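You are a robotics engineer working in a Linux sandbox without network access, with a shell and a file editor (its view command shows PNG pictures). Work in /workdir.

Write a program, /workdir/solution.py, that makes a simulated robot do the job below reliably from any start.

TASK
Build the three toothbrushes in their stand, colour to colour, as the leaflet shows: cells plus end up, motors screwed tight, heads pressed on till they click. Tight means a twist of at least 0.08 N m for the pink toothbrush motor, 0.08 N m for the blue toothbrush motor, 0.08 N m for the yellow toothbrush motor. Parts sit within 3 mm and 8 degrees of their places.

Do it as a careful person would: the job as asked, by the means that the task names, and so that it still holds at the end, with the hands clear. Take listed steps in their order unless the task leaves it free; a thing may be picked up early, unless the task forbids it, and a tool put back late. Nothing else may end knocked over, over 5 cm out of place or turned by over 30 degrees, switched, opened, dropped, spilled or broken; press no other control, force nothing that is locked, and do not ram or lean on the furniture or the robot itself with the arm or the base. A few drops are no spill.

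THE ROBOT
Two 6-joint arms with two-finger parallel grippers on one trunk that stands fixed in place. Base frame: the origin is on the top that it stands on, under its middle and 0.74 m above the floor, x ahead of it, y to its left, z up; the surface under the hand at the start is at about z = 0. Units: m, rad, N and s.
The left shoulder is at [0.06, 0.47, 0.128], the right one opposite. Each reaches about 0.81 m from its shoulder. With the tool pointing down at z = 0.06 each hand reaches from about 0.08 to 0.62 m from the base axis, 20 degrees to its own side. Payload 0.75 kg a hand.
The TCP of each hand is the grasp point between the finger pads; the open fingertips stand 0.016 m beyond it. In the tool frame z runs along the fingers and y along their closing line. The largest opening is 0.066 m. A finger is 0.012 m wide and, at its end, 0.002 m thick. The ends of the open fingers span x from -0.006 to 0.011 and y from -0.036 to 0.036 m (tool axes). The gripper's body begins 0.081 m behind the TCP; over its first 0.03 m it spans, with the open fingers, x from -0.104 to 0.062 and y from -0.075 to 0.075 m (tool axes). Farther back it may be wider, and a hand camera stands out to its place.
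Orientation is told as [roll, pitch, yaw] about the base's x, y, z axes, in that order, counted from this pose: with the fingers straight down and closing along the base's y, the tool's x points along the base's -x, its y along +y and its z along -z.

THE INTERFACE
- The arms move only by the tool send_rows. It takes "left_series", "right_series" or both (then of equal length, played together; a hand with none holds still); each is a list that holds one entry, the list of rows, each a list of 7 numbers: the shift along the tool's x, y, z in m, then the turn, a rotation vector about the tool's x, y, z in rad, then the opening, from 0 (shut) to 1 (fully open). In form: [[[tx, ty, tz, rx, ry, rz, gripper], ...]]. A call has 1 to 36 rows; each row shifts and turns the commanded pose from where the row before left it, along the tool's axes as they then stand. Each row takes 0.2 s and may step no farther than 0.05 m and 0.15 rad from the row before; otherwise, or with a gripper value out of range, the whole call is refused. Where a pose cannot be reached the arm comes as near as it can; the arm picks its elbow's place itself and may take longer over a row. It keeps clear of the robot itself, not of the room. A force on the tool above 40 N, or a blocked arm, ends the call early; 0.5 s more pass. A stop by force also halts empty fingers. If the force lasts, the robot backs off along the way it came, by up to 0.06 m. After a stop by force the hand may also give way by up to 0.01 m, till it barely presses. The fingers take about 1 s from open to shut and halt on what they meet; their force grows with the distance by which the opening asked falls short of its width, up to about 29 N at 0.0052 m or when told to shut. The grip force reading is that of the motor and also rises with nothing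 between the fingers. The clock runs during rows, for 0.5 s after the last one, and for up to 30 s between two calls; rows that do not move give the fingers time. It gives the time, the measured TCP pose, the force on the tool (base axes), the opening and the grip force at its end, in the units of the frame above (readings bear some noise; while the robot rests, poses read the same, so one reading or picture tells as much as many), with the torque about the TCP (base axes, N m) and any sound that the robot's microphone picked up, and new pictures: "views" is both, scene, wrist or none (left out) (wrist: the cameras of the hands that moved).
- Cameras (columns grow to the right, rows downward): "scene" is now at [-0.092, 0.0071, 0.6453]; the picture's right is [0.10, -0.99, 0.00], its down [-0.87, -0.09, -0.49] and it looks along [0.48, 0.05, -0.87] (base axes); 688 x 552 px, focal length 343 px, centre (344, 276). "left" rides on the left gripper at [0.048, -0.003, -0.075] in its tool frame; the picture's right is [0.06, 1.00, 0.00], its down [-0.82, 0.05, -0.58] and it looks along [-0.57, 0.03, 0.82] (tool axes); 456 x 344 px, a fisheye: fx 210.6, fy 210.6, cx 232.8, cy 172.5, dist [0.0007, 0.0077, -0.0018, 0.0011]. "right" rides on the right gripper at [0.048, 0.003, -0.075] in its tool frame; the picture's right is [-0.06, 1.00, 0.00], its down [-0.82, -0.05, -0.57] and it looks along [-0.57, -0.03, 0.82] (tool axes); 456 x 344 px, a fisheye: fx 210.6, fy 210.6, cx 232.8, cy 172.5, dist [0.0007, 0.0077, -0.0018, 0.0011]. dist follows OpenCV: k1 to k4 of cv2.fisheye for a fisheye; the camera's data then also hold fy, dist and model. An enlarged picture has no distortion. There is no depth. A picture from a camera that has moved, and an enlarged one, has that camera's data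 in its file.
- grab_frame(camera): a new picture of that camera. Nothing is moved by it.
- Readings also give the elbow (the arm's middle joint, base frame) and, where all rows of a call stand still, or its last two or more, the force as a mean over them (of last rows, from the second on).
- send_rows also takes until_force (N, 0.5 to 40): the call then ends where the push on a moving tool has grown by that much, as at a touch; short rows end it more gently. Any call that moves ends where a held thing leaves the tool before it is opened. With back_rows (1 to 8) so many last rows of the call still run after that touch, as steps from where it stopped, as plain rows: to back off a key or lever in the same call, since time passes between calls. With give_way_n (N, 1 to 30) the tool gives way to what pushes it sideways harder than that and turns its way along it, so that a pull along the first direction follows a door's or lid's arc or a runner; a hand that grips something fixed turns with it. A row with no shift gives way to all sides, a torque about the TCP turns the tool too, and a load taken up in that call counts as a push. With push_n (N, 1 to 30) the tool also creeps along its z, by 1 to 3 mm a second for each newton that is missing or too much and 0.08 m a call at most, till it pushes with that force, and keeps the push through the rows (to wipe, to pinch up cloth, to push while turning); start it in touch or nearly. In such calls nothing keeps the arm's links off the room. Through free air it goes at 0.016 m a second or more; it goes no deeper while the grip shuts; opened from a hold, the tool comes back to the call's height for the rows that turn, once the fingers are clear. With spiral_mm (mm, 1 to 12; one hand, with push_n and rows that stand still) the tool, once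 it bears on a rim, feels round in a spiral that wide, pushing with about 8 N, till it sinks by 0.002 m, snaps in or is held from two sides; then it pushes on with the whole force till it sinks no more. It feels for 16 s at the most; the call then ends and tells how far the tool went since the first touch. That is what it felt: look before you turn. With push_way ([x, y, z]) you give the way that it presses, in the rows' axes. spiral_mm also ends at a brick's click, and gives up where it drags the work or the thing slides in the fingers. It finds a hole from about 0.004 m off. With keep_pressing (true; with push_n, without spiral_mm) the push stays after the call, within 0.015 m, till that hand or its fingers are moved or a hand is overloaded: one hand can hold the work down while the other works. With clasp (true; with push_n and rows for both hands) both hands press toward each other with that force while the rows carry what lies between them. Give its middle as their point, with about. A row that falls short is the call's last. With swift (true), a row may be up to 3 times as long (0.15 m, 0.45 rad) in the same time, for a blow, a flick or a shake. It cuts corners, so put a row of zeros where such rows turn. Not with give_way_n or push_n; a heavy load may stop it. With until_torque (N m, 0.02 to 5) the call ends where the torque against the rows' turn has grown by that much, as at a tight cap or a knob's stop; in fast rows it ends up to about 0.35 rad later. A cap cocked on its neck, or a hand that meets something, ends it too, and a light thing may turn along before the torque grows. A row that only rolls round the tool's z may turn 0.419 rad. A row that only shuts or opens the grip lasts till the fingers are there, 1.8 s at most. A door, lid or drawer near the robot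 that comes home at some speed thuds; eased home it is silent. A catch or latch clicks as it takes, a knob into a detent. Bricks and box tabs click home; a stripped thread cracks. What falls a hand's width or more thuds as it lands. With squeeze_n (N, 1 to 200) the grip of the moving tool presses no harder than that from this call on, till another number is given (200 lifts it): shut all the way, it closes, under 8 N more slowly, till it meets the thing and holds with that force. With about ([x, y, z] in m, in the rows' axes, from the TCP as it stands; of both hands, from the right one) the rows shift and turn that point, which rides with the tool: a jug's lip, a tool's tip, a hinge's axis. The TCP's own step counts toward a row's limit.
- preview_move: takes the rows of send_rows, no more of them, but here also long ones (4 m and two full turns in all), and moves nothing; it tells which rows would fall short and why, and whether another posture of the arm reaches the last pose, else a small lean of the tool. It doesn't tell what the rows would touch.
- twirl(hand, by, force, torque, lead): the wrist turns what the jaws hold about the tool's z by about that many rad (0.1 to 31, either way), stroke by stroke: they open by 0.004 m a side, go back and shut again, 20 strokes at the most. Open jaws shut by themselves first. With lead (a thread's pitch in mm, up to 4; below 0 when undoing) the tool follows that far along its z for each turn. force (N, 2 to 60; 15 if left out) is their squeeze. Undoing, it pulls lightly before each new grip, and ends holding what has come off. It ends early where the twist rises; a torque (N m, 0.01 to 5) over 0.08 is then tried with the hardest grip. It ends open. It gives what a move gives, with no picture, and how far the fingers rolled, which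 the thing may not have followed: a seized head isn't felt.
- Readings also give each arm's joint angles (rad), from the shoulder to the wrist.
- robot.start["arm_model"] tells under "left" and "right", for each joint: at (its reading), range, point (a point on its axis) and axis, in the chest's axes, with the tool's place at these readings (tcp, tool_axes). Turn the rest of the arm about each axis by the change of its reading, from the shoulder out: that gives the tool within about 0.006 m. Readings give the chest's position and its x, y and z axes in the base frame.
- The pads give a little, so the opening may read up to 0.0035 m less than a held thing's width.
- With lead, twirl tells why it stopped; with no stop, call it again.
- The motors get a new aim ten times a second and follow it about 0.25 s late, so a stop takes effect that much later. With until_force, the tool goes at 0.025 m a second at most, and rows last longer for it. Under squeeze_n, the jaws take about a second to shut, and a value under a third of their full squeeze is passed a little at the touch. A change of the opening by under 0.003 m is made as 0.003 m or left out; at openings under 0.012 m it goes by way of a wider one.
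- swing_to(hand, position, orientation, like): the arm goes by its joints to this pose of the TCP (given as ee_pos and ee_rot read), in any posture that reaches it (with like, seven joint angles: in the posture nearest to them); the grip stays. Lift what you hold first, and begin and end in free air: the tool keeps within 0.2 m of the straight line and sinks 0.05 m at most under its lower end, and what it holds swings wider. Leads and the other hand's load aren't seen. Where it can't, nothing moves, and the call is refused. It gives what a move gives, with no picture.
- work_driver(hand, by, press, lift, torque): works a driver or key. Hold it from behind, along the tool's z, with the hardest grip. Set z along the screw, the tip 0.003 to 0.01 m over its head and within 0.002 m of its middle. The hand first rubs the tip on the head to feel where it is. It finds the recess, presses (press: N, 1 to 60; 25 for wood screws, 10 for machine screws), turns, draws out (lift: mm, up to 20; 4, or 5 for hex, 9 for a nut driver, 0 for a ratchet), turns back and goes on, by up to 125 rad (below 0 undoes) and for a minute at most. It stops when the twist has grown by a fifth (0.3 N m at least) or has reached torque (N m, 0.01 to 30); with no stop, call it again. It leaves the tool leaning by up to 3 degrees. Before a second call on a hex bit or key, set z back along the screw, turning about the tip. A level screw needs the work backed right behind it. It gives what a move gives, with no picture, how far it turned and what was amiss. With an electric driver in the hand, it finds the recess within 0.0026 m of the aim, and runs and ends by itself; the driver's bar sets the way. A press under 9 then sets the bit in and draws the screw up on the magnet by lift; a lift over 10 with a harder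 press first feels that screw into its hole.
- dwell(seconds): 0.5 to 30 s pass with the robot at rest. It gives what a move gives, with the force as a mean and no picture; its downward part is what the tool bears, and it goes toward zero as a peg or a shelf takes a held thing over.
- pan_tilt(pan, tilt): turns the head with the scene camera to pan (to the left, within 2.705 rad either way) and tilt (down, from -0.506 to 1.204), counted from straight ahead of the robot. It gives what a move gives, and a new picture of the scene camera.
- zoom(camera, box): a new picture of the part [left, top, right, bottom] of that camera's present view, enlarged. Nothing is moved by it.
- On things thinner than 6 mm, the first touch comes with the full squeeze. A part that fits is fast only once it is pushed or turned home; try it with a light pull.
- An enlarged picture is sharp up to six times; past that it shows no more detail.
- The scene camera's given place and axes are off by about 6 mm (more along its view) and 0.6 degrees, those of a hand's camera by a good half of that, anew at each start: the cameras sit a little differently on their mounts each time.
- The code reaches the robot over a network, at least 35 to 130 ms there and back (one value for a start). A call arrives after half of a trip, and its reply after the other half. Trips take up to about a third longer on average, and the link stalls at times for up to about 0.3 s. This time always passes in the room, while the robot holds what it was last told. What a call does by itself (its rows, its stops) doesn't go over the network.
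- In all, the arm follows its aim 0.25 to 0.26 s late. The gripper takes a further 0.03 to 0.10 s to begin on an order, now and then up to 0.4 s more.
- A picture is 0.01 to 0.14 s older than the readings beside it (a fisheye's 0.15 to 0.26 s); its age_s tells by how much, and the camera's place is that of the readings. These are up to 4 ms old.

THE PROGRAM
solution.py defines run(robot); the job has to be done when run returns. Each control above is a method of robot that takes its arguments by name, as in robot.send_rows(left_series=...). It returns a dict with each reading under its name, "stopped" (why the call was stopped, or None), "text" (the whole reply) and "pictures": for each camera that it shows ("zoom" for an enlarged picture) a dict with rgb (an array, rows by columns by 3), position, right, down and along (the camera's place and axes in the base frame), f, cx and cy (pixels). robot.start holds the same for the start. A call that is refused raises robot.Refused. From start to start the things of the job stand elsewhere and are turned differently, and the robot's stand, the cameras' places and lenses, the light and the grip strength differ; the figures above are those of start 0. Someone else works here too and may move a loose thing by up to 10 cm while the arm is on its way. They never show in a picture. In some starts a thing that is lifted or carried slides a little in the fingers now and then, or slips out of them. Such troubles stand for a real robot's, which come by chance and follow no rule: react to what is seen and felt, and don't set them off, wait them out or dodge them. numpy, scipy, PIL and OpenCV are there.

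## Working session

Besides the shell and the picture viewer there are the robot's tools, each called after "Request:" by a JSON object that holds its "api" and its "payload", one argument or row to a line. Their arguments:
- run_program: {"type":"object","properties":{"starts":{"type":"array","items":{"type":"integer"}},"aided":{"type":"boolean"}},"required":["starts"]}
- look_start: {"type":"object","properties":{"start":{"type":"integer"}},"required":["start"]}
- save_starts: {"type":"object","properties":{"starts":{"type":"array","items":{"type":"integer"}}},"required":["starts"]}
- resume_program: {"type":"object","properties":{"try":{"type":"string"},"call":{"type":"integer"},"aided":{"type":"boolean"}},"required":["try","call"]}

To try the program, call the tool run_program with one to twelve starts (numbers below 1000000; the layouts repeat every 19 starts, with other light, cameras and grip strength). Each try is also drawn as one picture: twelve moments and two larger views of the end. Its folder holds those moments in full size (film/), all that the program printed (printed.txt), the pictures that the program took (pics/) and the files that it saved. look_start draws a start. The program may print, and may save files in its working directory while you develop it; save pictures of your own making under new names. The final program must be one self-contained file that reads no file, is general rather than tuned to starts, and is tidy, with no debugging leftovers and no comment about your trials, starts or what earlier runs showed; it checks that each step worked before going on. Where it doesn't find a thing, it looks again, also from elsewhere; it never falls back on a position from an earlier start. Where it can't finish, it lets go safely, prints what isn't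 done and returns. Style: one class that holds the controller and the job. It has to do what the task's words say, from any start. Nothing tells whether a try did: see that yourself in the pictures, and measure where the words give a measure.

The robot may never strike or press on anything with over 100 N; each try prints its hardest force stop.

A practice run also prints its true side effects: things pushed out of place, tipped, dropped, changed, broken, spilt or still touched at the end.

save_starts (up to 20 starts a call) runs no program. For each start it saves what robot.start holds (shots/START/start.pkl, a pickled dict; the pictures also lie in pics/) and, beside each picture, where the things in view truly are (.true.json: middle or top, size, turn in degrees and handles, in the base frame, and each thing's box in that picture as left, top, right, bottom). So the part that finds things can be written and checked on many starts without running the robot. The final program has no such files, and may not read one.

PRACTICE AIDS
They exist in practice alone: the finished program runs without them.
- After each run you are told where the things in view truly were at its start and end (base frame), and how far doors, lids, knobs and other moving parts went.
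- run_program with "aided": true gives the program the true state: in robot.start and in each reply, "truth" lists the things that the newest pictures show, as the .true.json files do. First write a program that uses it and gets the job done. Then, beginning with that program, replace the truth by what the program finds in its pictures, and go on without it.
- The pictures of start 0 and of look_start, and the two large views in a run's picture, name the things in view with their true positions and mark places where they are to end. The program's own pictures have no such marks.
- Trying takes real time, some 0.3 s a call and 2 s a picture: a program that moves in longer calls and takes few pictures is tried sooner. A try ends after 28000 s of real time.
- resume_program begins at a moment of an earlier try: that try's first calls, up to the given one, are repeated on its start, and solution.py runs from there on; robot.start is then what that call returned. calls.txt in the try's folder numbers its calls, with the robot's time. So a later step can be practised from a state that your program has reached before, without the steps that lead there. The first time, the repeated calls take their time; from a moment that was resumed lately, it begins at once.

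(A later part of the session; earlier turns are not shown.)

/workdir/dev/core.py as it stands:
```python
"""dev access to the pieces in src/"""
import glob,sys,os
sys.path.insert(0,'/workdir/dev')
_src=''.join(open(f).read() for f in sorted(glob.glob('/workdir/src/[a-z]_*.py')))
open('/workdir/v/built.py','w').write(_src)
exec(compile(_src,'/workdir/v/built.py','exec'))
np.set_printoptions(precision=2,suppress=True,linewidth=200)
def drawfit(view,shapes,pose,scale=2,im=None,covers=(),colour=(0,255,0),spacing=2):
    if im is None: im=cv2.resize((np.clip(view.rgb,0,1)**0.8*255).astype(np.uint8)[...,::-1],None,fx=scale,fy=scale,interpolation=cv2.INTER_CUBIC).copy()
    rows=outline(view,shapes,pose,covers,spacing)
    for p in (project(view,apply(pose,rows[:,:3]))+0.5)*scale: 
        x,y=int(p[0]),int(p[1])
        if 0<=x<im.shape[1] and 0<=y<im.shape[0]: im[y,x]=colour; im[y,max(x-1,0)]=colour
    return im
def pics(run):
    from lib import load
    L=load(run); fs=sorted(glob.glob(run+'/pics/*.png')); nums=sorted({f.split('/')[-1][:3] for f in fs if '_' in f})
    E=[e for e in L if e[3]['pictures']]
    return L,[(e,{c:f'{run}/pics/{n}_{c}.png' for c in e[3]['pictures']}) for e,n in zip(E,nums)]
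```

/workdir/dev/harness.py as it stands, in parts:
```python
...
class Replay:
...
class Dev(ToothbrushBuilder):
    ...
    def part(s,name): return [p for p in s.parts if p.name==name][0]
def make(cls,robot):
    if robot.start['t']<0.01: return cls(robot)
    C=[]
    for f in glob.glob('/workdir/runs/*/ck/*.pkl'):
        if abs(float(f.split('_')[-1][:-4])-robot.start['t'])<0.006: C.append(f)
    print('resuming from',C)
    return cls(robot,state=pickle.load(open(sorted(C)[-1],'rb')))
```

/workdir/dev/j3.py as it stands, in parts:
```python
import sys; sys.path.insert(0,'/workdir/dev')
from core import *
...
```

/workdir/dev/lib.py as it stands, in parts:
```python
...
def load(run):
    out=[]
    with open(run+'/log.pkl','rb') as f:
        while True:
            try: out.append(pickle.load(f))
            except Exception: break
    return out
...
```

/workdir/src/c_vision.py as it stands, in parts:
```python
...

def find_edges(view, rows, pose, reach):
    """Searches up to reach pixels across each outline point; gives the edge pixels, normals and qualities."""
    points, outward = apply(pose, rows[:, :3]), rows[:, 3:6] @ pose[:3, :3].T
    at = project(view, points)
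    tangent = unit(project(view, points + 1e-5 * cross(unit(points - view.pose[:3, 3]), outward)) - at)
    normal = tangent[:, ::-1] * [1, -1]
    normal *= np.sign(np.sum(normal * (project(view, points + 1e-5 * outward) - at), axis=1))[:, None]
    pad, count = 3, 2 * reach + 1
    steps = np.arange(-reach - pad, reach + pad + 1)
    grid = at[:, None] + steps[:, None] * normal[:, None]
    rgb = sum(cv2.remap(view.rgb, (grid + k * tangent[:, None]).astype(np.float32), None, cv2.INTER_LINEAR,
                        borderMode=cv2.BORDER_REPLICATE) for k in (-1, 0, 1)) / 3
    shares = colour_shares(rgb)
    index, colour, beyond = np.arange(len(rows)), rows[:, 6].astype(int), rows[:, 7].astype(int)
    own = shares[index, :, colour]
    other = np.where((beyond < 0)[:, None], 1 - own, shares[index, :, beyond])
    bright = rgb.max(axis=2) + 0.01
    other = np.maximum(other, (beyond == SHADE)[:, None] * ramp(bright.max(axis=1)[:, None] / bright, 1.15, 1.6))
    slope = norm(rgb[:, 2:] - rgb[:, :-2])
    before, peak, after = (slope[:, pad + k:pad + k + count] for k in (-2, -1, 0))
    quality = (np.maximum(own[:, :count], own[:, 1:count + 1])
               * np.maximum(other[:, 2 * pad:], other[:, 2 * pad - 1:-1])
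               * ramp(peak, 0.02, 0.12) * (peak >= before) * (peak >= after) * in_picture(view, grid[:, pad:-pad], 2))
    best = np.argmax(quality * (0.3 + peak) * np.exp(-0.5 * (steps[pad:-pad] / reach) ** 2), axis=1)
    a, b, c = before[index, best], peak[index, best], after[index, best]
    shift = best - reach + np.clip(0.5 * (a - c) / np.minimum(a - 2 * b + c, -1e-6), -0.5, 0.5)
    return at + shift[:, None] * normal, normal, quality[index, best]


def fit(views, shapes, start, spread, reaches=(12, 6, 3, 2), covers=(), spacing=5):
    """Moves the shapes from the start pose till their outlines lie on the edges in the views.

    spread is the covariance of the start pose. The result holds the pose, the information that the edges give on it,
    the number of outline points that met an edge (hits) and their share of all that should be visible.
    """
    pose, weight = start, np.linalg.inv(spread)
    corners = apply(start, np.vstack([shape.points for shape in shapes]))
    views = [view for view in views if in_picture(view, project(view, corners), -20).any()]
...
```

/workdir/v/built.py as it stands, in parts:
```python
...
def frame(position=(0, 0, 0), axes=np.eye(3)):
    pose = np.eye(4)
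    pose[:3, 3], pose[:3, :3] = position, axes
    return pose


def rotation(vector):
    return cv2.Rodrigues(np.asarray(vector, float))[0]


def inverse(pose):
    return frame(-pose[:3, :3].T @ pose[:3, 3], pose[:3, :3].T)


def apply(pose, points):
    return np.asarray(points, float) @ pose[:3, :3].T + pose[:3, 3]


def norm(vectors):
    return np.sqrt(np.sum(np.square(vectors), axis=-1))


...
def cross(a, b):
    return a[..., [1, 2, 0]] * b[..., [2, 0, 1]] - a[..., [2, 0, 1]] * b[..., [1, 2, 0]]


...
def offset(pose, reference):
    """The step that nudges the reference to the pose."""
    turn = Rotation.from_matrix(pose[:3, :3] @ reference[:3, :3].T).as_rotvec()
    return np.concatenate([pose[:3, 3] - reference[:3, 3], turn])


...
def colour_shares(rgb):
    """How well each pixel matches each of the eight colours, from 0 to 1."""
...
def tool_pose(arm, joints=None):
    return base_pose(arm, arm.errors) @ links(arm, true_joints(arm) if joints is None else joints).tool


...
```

View /workdir/v/a.jpg

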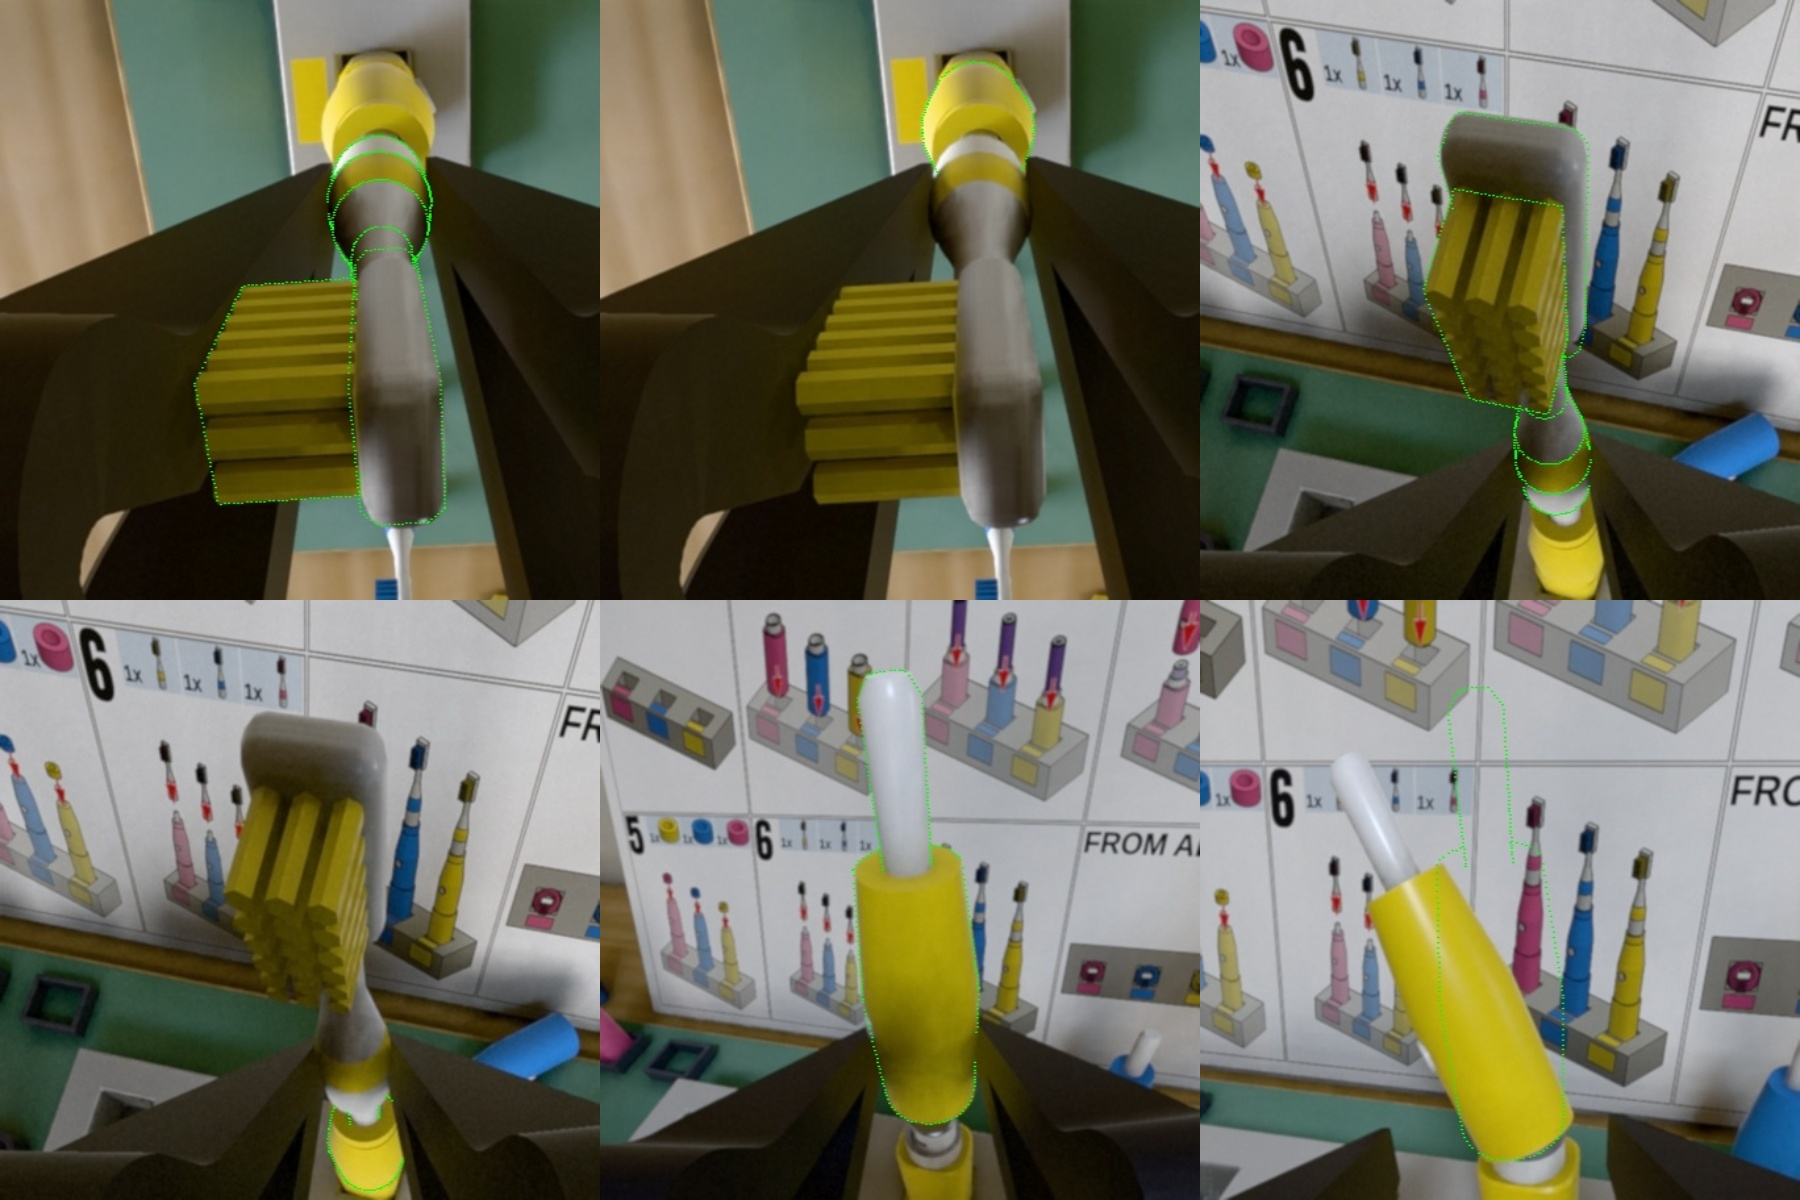

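```bash
cd /workdir; python3 - <<'E'
import cv2,numpy as np,glob
f=[glob.glob(p)[0] for p in ('runs/020_start4/f020*','runs/020_start0/f035*','runs/020_start2/f011*')]
I=[cv2.resize(cv2.imread(x),(560,560)) for x in f]
cv2.imwrite('v/a.jpg',np.hstack(I))
E
```

```text
(no output)
```

View /workdir/v/a.jpg

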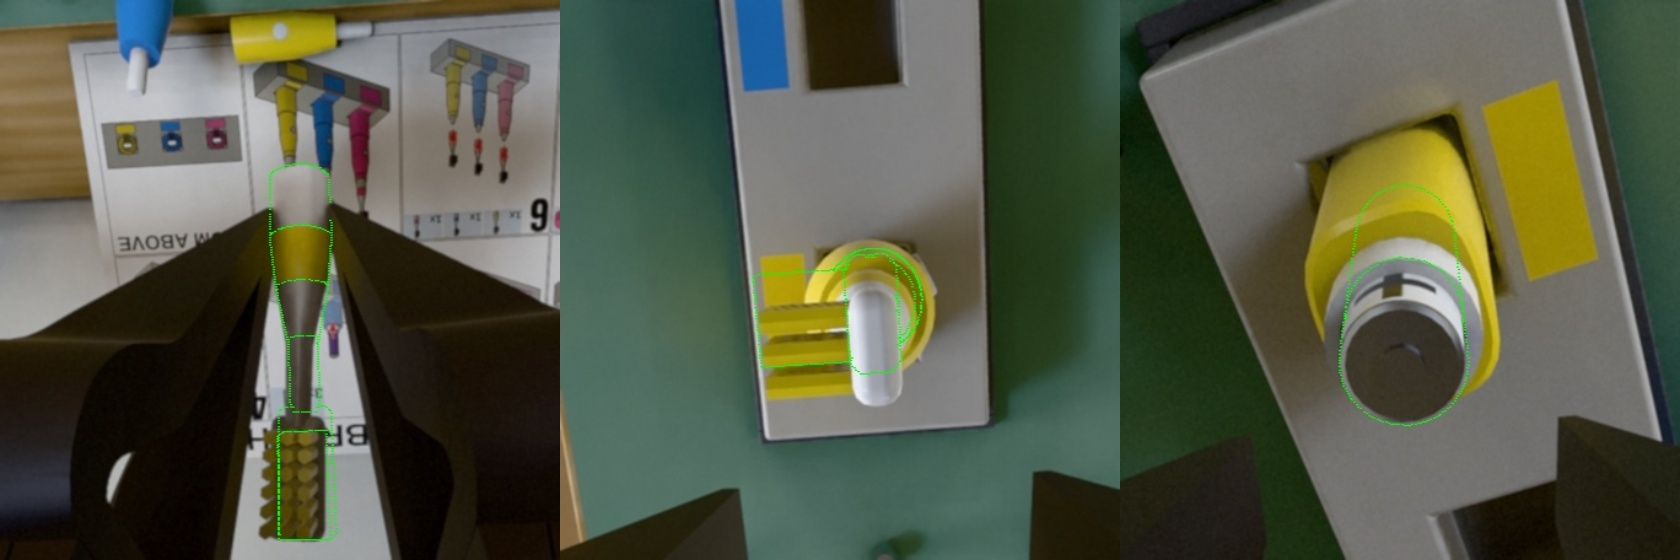

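```bash
cd /workdir; cat > dev/dump.py <<'E'
"""replays a run with its own code and dumps the views of load/refit calls"""
import sys; sys.path.insert(0,'/workdir/dev')
from harness import *
import importlib,copy
mod=importlib.import_module(sys.argv[1])
for run in sys.argv[2:]:
    run='/workdir/runs/'+run; out=[]
    ck=min(glob.glob(run+'/ck/*.pkl'),key=lambda f:int(f.split('/')[-1].split('_')[0])); n=int(ck.split('/')[-1].split('_')[0])
    class D(mod.E):
        def trace(s,*a,**k): pass
        def keep(s,what,arm,part,views): out.append(Record(what=what,n=s.robot._n,arm=copy.deepcopy(arm),name=part.name,pose=part.pose,parts=[(p.name,p.pose,p.pocket) for p in s.parts],views=[copy.copy(v) for v in views[-1:]],truth=s.truth,B=getattr(s,'B',None)))
        def measure_load(s,arm,views): s.keep('load',arm,arm.load.part,views); return super().measure_load(arm,views)
        def refit(s,part,views,*a): s.keep('refit',None,part,views); return super().refit(part,views,*a)
    b=D(Replay(run,n-1),open('/dev/null','w'),pickle.load(open(ck,'rb')))
    try: b.go()
    except Exception as e: print('end',repr(e)[:100])
    pickle.dump(out,open('/workdir/v/dump_'+run.split('/')[-1]+'.pkl','wb')); print(run,len(out))
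E
export OMP_NUM_THREADS=1; python3 dev/dump.py exp7 020_start0 020_start4 020_start2; ls -la v/dump*
```

```text
end ValueError('min() iterable argument is empty')
/workdir/runs/020_start0 31
end ValueError('min() iterable argument is empty')
/workdir/runs/020_start4 24
end RuntimeError('the yellow head does not go in')
/workdir/runs/020_start2 62
-rw-r--r-- 1 agent agent 57962497 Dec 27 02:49 v/dump_020_start0.pkl
-rw-r--r-- 1 agent agent 93627573 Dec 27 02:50 v/dump_020_start2.pkl
-rw-r--r-- 1 agent agent 47807351 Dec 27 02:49 v/dump_020_start4.pkl
```

```bash
cd /workdir; cat > dev/v1.py <<'E'
import sys; sys.path.insert(0,'/workdir/dev')
from harness import *
D=[d for d in pickle.load(open('v/dump_020_start4.pkl','rb')) if d.what=='load' and 'head' in d.name]
d=D[0]; arm=d.arm; part=arm.load.part; tool=tool_pose(arm); v=d.views[-1]
print([t for t in d.truth if 'yellow bristled' in t['name']])
start=tool@arm.load.pose; print(start)
ims=[]
for spin in (0,-.15,-.3,.15):
    s=start@frame(axes=rotation(spin*Z))
    f=fit([v],part.shapes,s,np.diag([.001,.001,.001,.03,.03,.1])**2,(16,10,6,4,3,2),[],4)
    print(spin,f.hits,f.share,offset(f.pose,start)*1000)
    ims.append(drawfit(v,part.shapes,f.pose,2)[200:912,300:650])
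sh=colour_shares(v.rgb)
ims.append(cv2.resize((np.dstack([sh[...,WHITE],sh[...,YELLOW],sh[...,WOOD]])*255).astype(np.uint8),None,fx=2,fy=2)[200:912,300:650])
cv2.imwrite('v/a.jpg',np.hstack(ims))
hsv=cv2.cvtColor(v.rgb,cv2.COLOR_RGB2HSV); print(hsv[400,222:262:4].round(2))
E
python3 dev/v1.py
```

```text
[{'name': 'yellow bristled brush head', 'centre': [0.177, -0.092, 0.219], 'size': [0.014, 0.018, 0.075], 'yaw': -84.0, 'tilt': 3, 'foot_top_z': [0.181, 0.257]}]
[[ 1.     -0.0062 -0.0026 -0.0011]
 [ 0.0062  1.     -0.0019 -0.0599]
 [ 0.0026  0.0019  1.      0.1809]
 [ 0.      0.      0.      1.    ]]
0 42.37715004432298 0.1834508659927402 [ -0.0017  -0.6289   0.3031 -13.6164  -1.6213  70.6763]
-0.15 23.422138801001665 0.10228008210044395 [  -0.2376    0.0564    0.3587  -16.0645   -1.7785 -160.2242]
-0.3 37.236969374772215 0.15845518882881793 [  -0.2041   -0.3699    0.341     1.7819    1.4659 -315.7155]
0.15 57.248778591118445 0.24676197668585537 [ -0.2613   0.3963   0.3348  36.5968   0.0119 153.5116]
[[47.08  0.99  0.22]
 [46.01  0.96  0.21]
 [48.3   0.92  0.27]
 [47.49  0.92  0.27]
 [45.82  0.95  0.21]
 [47.08  0.88  0.25]
 [46.66  0.83  0.3 ]
 [47.02  0.8   0.3 ]
 [44.95  0.38  0.33]
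 [40.56  0.58  0.16]]
```

View /workdir/v/a.jpg

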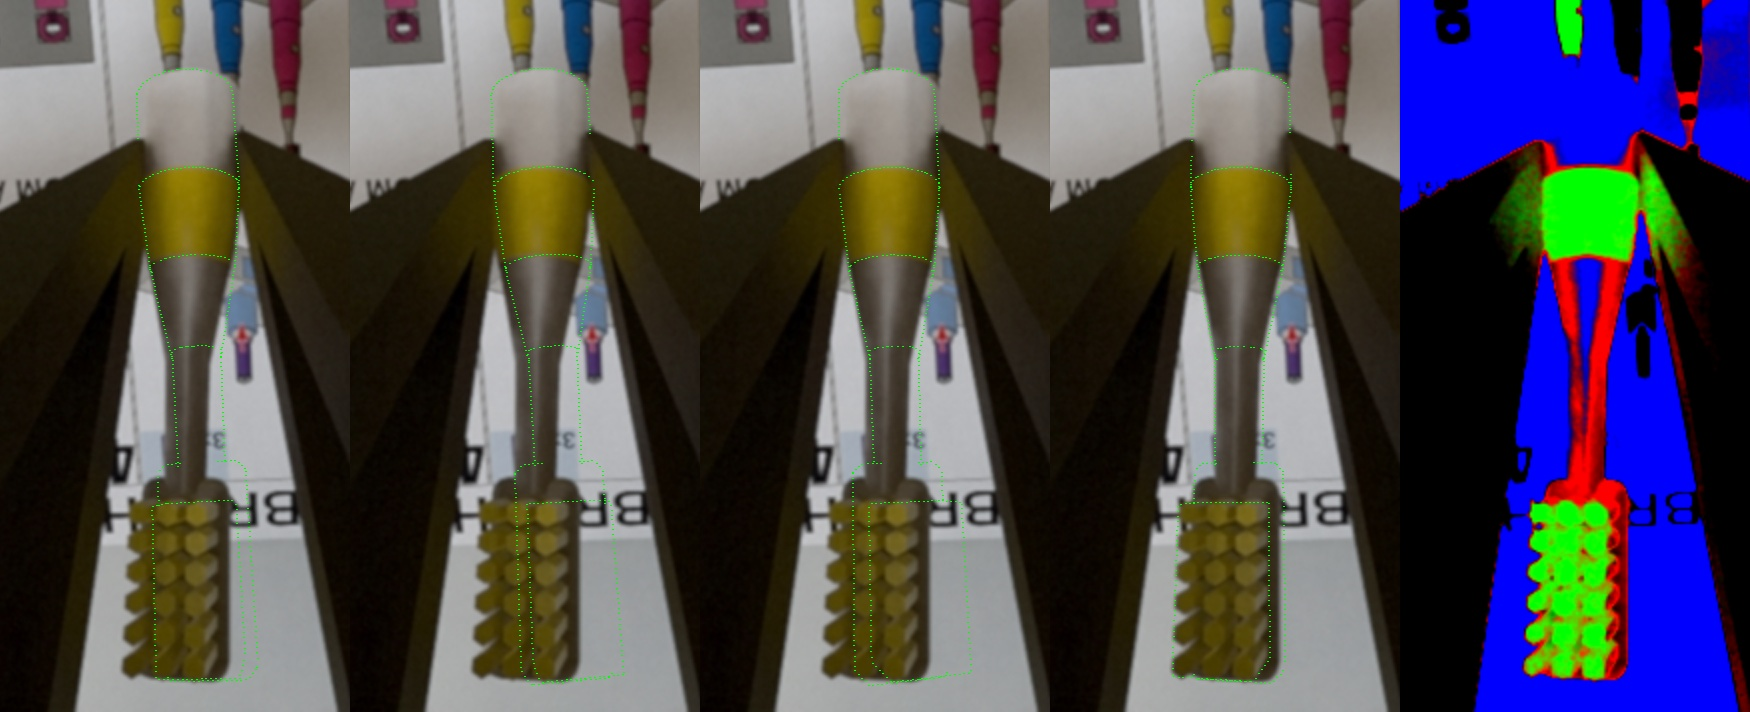

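```bash
cd /workdir; python3 - <<'E'
import re
s=open('src/c_vision.py').read()
s=s.replace('''def find_edges(view, rows, pose, reach):
    """Searches up to reach pixels across each outline point; gives the edge pixels, normals and qualities."""''','''def find_edges(view, rows, pose, reach, lenience):
    """Searches up to reach pixels across each outline point; gives the edge pixels, normals and qualities.

    With lenience, an edge counts that much although white looks tinted or the same colour lies beyond it.
    """''')
s=s.replace('''    slope = norm(rgb[:, 2:] - rgb[:, :-2])''','''    own, other = np.maximum(own, lenience * (colour == WHITE)[:, None]), np.maximum(other, lenience)
    slope = norm(rgb[:, 2:] - rgb[:, :-2])''')
s=s.replace("covers=(), spacing=5):","covers=(), spacing=5, lenience=0.0):").replace("find_edges(view, rows, pose, reach)\n                good","find_edges(view, rows, pose, reach, lenience)\n                good")
open('src/c_vision.py','w').write(s)
E
cat > dev/v2.py <<'E'
import sys; sys.path.insert(0,'/workdir/dev')
from harness import *
np.set_printoptions(precision=1)
def truth(d,part,pose):
    C=[t for t in d.truth if t['name'].endswith(part.kind) and (part.kind=='cell' or t['name'].startswith(COLOUR_NAMES[part.colour]))]
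    c=apply(pose,part.form.length/2*Z); t=min(C,key=lambda t:norm(apply(inverse(d.B),t['centre'])-c)) if C else None
    return t and (apply(inverse(d.B),t['centre'])*1000,t['yaw']+90,t['tilt'])
for run in (0,4,2):
  seen={}
  for d in pickle.load(open(f'v/dump_020_start{run}.pkl','rb')):
    if d.what!='load': continue
    seen[d.name]=seen.get(d.name,0)+1
    if seen[d.name]>(1 if 'head' not in d.name else 2 if run!=2 else 8) or (run==2 and 'head' in d.name and seen[d.name] not in(1,7,8)): continue
    arm=d.arm; part=arm.load.part; tool=tool_pose(arm); v=d.views[-1]; start=tool@arm.load.pose
    print(run,d.name,'true',truth(d,part,start))
    lever=np.kron(np.eye(2),tool[:3,:3]); lever[:3,3:]=cross(tool[:3,:3].T,start[:3,3]-apply(tool,(PAD_X,0,FINGERTIP-0.004))).T
    spread=lever@np.diag([.002,.0003,.002,.03,.08,.03])**2@lever.T; spread[3:,3:]+=np.outer(start[:3,2],start[:3,2])*.1**2*(part.form.symmetry>1)
    for len_ in (0,.5):
      for reaches in ((12,6,4,3,2),(24,16,10,6,4,3,2)):
        f=fit([v],part.shapes,start,spread,reaches,[],4,len_); P=f.pose
        print('   ',len_,reaches[0],f'hits {f.hits:.0f} share {f.share:.2f} foot',P[:3,3]*1000,'mid',apply(P,part.form.length/2*Z)*1000,f'spin {np.degrees(np.arctan2(P[1,0],P[0,0])):.1f} tilt',np.degrees(P[:2,2]))
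E
python3 dev/v2.py | cut -c1-170
```

```text
0 yellow handle true (array([  1., -61.,  96.]), -1.0, 1)
    0 12 hits 178 share 0.58 foot [  1.4 -60.8  61.3] mid [  0.7 -61.1  96.3] spin -0.6 tilt [-1.  -0.5]
    0 24 hits 178 share 0.58 foot [  1.4 -60.8  61.3] mid [  0.7 -61.1  96.3] spin -0.6 tilt [-1.  -0.5]
    0.5 12 hits 238 share 0.79 foot [  1.4 -60.8  61.4] mid [  0.7 -61.   96.4] spin -0.3 tilt [-1.1 -0.5]
    0.5 24 hits 238 share 0.79 foot [  1.4 -60.8  61.4] mid [  0.7 -61.   96.4] spin -0.3 tilt [-1.1 -0.5]
0 dry cell true (array([ -2., -61., 134.]), 223.0, 0)
    0 12 hits 112 share 0.67 foot [ -1.8 -60.1 109.2] mid [ -1.5 -60.2 134.2] spin 104.4 tilt [ 0.6 -0.3]
    0 24 hits 112 share 0.67 foot [ -1.8 -60.1 109.2] mid [ -1.5 -60.2 134.2] spin 104.4 tilt [ 0.6 -0.3]
    0.5 12 hits 121 share 0.72 foot [ -1.8 -60.1 109.2] mid [ -1.5 -60.2 134.1] spin 104.4 tilt [ 0.6 -0.3]
    0.5 24 hits 121 share 0.72 foot [ -1.8 -60.1 109.2] mid [ -1.5 -60.2 134.1] spin 104.4 tilt [ 0.6 -0.3]
0 yellow motor true (array([ -1., -62., 156.]), 0.0, 1)
    0 12 hits 55 share 0.54 foot [ -0.3 -63.8 116.1] mid [ -0.1 -63.1 157.1] spin 104.7 tilt [0.2 0.9]
    0 24 hits 55 share 0.54 foot [ -0.3 -63.8 116.1] mid [ -0.1 -63.1 157.1] spin 104.7 tilt [0.2 0.9]
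    0.5 12 hits 63 share 0.63 foot [ -0.3 -63.8 116. ] mid [ -0.2 -63.1 157. ] spin 104.7 tilt [0.1 0.9]
    0.5 24 hits 63 share 0.63 foot [ -0.3 -63.8 116. ] mid [ -0.2 -63.1 157. ] spin 104.7 tilt [0.1 0.9]
0 yellow ring true (array([ -1., -63., 186.]), 87.0, 1)
    0 12 hits 106 share 0.61 foot [ -0.2 -62.3 180.3] mid [ -0.2 -62.3 184.3] spin 90.2 tilt [-0.2 -0.1]
    0 24 hits 106 share 0.61 foot [ -0.2 -62.3 180.3] mid [ -0.2 -62.3 184.3] spin 90.2 tilt [-0.2 -0.1]
    0.5 12 hits 120 share 0.69 foot [ -0.2 -62.3 180.3] mid [ -0.2 -62.3 184.3] spin 90.2 tilt [-0.2 -0.1]
    0.5 24 hits 120 share 0.69 foot [ -0.2 -62.3 180.3] mid [ -0.2 -62.3 184.3] spin 90.2 tilt [-0.2 -0.1]
0 yellow head true (array([ -2., -62., 219.]), 0.0, 0)
    0 12 hits 159 share 0.42 foot [  0.4 -62.1 181.3] mid [  0.8 -61.6 218.8] spin 0.7 tilt [0.6 0.8]
    0 24 hits 158 share 0.41 foot [  0.4 -62.1 181.3] mid [  0.8 -61.6 218.8] spin 0.7 tilt [0.6 0.8]
    0.5 12 hits 192 share 0.51 foot [  0.4 -62.1 180.8] mid [  0.8 -61.9 218.3] spin -0.1 tilt [0.6 0.4]
    0.5 24 hits 193 share 0.51 foot [  0.4 -62.1 180.8] mid [  0.8 -61.9 218.3] spin 0.0 tilt [0.6 0.4]
0 yellow head true (array([ -2., -63., 212.]), 0.0, 0)
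    0 12 hits 153 share 0.40 foot [  0.9 -63.3 175.1] mid [  1.5 -63.1 212.6] spin 0.7 tilt [0.9 0.3]
    0 24 hits 156 share 0.41 foot [  0.9 -63.3 175.2] mid [  1.5 -63.1 212.7] spin 1.1 tilt [0.9 0.4]
    0.5 12 hits 196 share 0.52 foot [  0.9 -63.3 174.6] mid [  1.5 -63.3 212.1] spin 0.3 tilt [ 0.9 -0.1]
    0.5 24 hits 196 share 0.51 foot [  0.9 -63.3 174.7] mid [  1.5 -63.3 212.2] spin 0.5 tilt [0.9 0. ]
4 yellow handle true (array([  0., -60.,  97.]), 0.0, 1)
    0 12 hits 181 share 0.67 foot [ -0.1 -59.2  62. ] mid [  0.1 -59.8  97. ] spin -0.3 tilt [ 0.2 -1.1]
    0 24 hits 181 share 0.67 foot [ -0.1 -59.2  62. ] mid [  0.1 -59.8  97. ] spin -0.3 tilt [ 0.2 -1.1]
    0.5 12 hits 212 share 0.79 foot [ -0.1 -59.2  62. ] mid [  0.1 -59.8  97. ] spin -0.3 tilt [ 0.3 -1.1]
    0.5 24 hits 212 share 0.79 foot [ -0.1 -59.2  62. ] mid [  0.1 -59.8  97. ] spin -0.3 tilt [ 0.3 -1.1]
4 dry cell true (array([ -2., -63., 131.]), 232.0, 1)
    0 12 hits 104 share 0.60 foot [ -1.5 -63.  105.9] mid [ -1.5 -62.9 130.9] spin 14.7 tilt [0.2 0.2]
    0 24 hits 104 share 0.60 foot [ -1.5 -63.  105.9] mid [ -1.5 -62.9 130.9] spin 14.7 tilt [0.2 0.2]
    0.5 12 hits 115 share 0.66 foot [ -1.5 -63.  105.9] mid [ -1.5 -62.9 130.9] spin 14.7 tilt [0.2 0.2]
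    0.5 24 hits 115 share 0.66 foot [ -1.5 -63.  105.9] mid [ -1.5 -62.9 130.9] spin 14.7 tilt [0.2 0.2]
4 yellow motor true (array([  1., -64., 162.]), -62.0, 1)
    0 12 hits 92 share 0.57 foot [  0.6 -63.2 121.1] mid [  1.  -63.4 162.1] spin 15.2 tilt [ 0.6 -0.3]
    0 24 hits 92 share 0.57 foot [  0.6 -63.2 121.1] mid [  1.  -63.4 162.1] spin 15.2 tilt [ 0.6 -0.3]
    0.5 12 hits 118 share 0.74 foot [  0.6 -63.1 121. ] mid [  1.  -63.4 162. ] spin 15.2 tilt [ 0.6 -0.3]
    0.5 24 hits 118 share 0.74 foot [  0.6 -63.1 121. ] mid [  1.  -63.4 162. ] spin 15.2 tilt [ 0.6 -0.3]
4 yellow ring true (array([ -2., -63., 188.]), -66.0, 0)
    0 12 hits 120 share 0.64 foot [ -1.2 -62.7 182.5] mid [ -1.1 -62.8 186.5] spin -74.7 tilt [ 0.3 -1.6]
    0 24 hits 120 share 0.64 foot [ -1.2 -62.7 182.5] mid [ -1.1 -62.8 186.5] spin -74.7 tilt [ 0.3 -1.6]
    0.5 12 hits 133 share 0.70 foot [ -1.2 -62.7 182.5] mid [ -1.1 -62.8 186.5] spin -74.7 tilt [ 0.2 -1.6]
    0.5 24 hits 133 share 0.70 foot [ -1.2 -62.7 182.5] mid [ -1.1 -62.8 186.5] spin -74.7 tilt [ 0.2 -1.6]
4 yellow head true (array([ -4., -62., 219.]), 6.0, 3)
    0 12 hits 41 share 0.17 foot [ -1.6 -60.  181.2] mid [ -1.2 -60.4 218.7] spin 0.2 tilt [ 0.6 -0.7]
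    0 24 hits 56 share 0.24 foot [ -1.3 -59.3 181.3] mid [ -1.4 -61.1 218.7] spin 6.6 tilt [-0.  -2.7]
    0.5 12 hits 74 share 0.30 foot [ -1.5 -60.  181.3] mid [ -1.3 -60.5 218.8] spin -1.5 tilt [ 0.3 -0.7]
    0.5 24 hits 136 share 0.58 foot [ -1.3 -59.2 181.3] mid [ -1.3 -61.2 218.7] spin 5.7 tilt [ 0.1 -3. ]
4 yellow head true (array([ -1., -63., 211.]), 5.0, 3)
    0 12 hits 45 share 0.18 foot [  1.2 -60.5 174. ] mid [  1.3 -61.7 211.5] spin -0.2 tilt [ 0.2 -1.8]
    0 24 hits 65 share 0.28 foot [  1.3 -60.3 174. ] mid [  1.3 -62.1 211.5] spin 5.4 tilt [-0.1 -2.7]
    0.5 12 hits 91 share 0.37 foot [  1.3 -60.5 174. ] mid [  1.3 -61.7 211.5] spin -2.2 tilt [ 0.1 -1.8]
    0.5 24 hits 142 share 0.61 foot [  1.3 -60.3 174. ] mid [  1.4 -62.2 211.5] spin 4.8 tilt [ 0.1 -2.9]
2 yellow handle true (array([  0., -63.,  99.]), 0.0, 0)
    0 12 hits 141 share 0.48 foot [  0.5 -63.3  63.4] mid [  0.6 -63.1  98.4] spin 0.7 tilt [0.2 0.3]
    0 24 hits 141 share 0.48 foot [  0.5 -63.3  63.4] mid [  0.6 -63.1  98.4] spin 0.7 tilt [0.2 0.3]
    0.5 12 hits 203 share 0.69 foot [  0.6 -63.3  63.7] mid [  0.6 -63.2  98.7] spin 0.0 tilt [0.1 0.2]
    0.5 24 hits 203 share 0.69 foot [  0.6 -63.3  63.7] mid [  0.6 -63.2  98.7] spin 0.0 tilt [0.1 0.2]
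2 dry cell true (array([ -2., -58., 134.]), -7.0, 0)
    0 12 hits 92 share 0.57 foot [ -1.2 -57.6 109.2] mid [ -1.  -57.9 134.2] spin 60.4 tilt [ 0.4 -0.7]
    0 24 hits 93 share 0.58 foot [ -1.2 -57.6 109.2] mid [ -1.  -57.9 134.2] spin 60.4 tilt [ 0.4 -0.7]
    0.5 12 hits 111 share 0.69 foot [ -1.2 -57.5 109. ] mid [ -0.9 -57.8 134. ] spin 60.3 tilt [ 0.5 -0.7]
    0.5 24 hits 111 share 0.69 foot [ -1.2 -57.5 109. ] mid [ -0.9 -57.8 134. ] spin 60.3 tilt [ 0.5 -0.7]
2 yellow motor true (array([  1., -62., 160.]), 30.0, 0)
    0 12 hits 111 share 0.54 foot [  1.3 -61.9 119.6] mid [  1.5 -62.  160.6] spin 30.7 tilt [ 0.2 -0.1]
    0 24 hits 111 share 0.54 foot [  1.3 -61.9 119.6] mid [  1.5 -62.  160.6] spin 30.7 tilt [ 0.2 -0.1]
    0.5 12 hits 133 share 0.65 foot [  1.3 -61.9 119.8] mid [  1.4 -62.1 160.8] spin 30.6 tilt [ 0.1 -0.3]
    0.5 24 hits 133 share 0.65 foot [  1.3 -61.9 119.8] mid [  1.4 -62.1 160.8] spin 30.6 tilt [ 0.1 -0.3]
2 yellow ring true (array([  1., -64., 190.]), 118.0, 180)
    0 12 hits 111 share 0.68 foot [  3.1 -64.  184.6] mid [  3.1 -64.  188.6] spin -90.5 tilt [-0.2  0. ]
    0 24 hits 111 share 0.68 foot [  3.1 -64.  184.6] mid [  3.1 -64.  188.6] spin -90.4 tilt [-0.2  0. ]
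    0.5 12 hits 123 share 0.76 foot [  3.1 -64.  184.6] mid [  3.1 -64.  188.6] spin -90.3 tilt [-0.2  0. ]
    0.5 24 hits 123 share 0.76 foot [  3.1 -64.  184.6] mid [  3.1 -64.  188.6] spin -90.3 tilt [-0.2  0. ]
2 yellow head true (array([ -1., -63., 218.]), -1.0, 0)
    0 12 hits 122 share 0.46 foot [  1.7 -63.2 180.7] mid [  1.6 -63.4 218.2] spin -1.0 tilt [-0.3 -0.4]
    0 24 hits 122 share 0.46 foot [  1.7 -63.2 180.7] mid [  1.5 -63.5 218.2] spin -1.1 tilt [-0.3 -0.4]
    0.5 12 hits 156 share 0.60 foot [  1.7 -63.2 180.8] mid [  1.5 -63.4 218.3] spin -0.8 tilt [-0.2 -0.4]
    0.5 24 hits 156 share 0.60 foot [  1.7 -63.2 180.8] mid [  1.5 -63.4 218.3] spin -0.8 tilt [-0.2 -0.4]
2 yellow head true (array([  2., -62., 214.]), -1.0, 3)
    0 12 hits 98 share 0.36 foot [  2.3 -63.3 177.5] mid [  3.5 -63.3 215. ] spin -1.7 tilt [ 1.8 -0. ]
    0 24 hits 115 share 0.43 foot [  2.1 -63.3 177.2] mid [  3.9 -63.3 214.7] spin -1.1 tilt [2.7 0.1]
    0.5 12 hits 120 share 0.44 foot [  2.4 -63.3 177.5] mid [  3.5 -63.4 215. ] spin -1.7 tilt [ 1.7 -0. ]
    0.5 24 hits 160 share 0.58 foot [  2.1 -63.3 177.4] mid [  3.8 -63.3 214.8] spin -0.9 tilt [2.6 0.1]
2 yellow head true (array([  0., -59., 210.]), 0.0, 2)
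    0 12 hits 113 share 0.40 foot [  0.2 -60.  173.4] mid [  1.6 -60.1 210.9] spin -1.2 tilt [ 2.2 -0.1]
    0 24 hits 115 share 0.41 foot [  0.2 -60.1 173.4] mid [  1.7 -60.1 210.8] spin -1.1 tilt [ 2.3 -0. ]
    0.5 12 hits 124 share 0.44 foot [  0.3 -60.1 173.3] mid [  1.6 -60.1 210.8] spin -0.9 tilt [2.  0.1]
    0.5 24 hits 150 share 0.54 foot [  0.2 -60.  173.4] mid [  1.7 -60.1 210.9] spin -1.0 tilt [ 2.4 -0. ]
```

```bash
cd /workdir; wc -l src/*.py dev/*.py; ls runs | tail -5
```

```text
   161 src/a_geometry.py
   109 src/b_things.py
   169 src/c_vision.py
   150 src/d_arm.py
   316 src/e_plan.py
   176 src/f_search.py
   307 src/g_control.py
   169 src/h_handling.py
    54 src/i_job.py
    21 dev/cam.py
    19 dev/core.py
    17 dev/dump.py
    38 dev/exp.py
    68 dev/exp1.py
    59 dev/exp2.py
    33 dev/exp3.py
    31 dev/exp4.py
    48 dev/exp5.py
    14 dev/exp6.py
    26 dev/exp7.py
    70 dev/harness.py
    23 dev/j1.py
    20 dev/j2.py
    20 dev/j3.py
    23 dev/kin.py
    52 dev/lib.py
    24 dev/m1.py
    44 dev/mock.py
    10 dev/o1.py
    27 dev/p1.py
    14 dev/p2.py
    17 dev/p3.py
    13 dev/q1.py
    39 dev/q2.py
     8 dev/q3.py
    25 dev/q4.py
     4 dev/q5.py
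    22 dev/q6.py
    11 dev/q7.py
    32 dev/s1.py
    61 dev/s2.py
    64 dev/s3.py
    34 dev/s4.py
    50 dev/s5.py
    16 dev/s6.py
    21 dev/s7.py
    19 dev/s8.py
    10 dev/s9.py
    14 dev/sheet.py
    23 dev/t1.py
    34 dev/t2.py
    42 dev/t3.py
    39 dev/t4.py
    13 dev/t5.py
    57 dev/t6.py
    34 dev/t7.py
    31 dev/t8.py
    11 dev/tr.py
    12 dev/truth.py
    16 dev/v1.py
    21 dev/v2.py
   292 dev/vis.py
    13 dev/w1.py
  3410 total
020_start15
020_start2
020_start4
021_start0
022_start0
```

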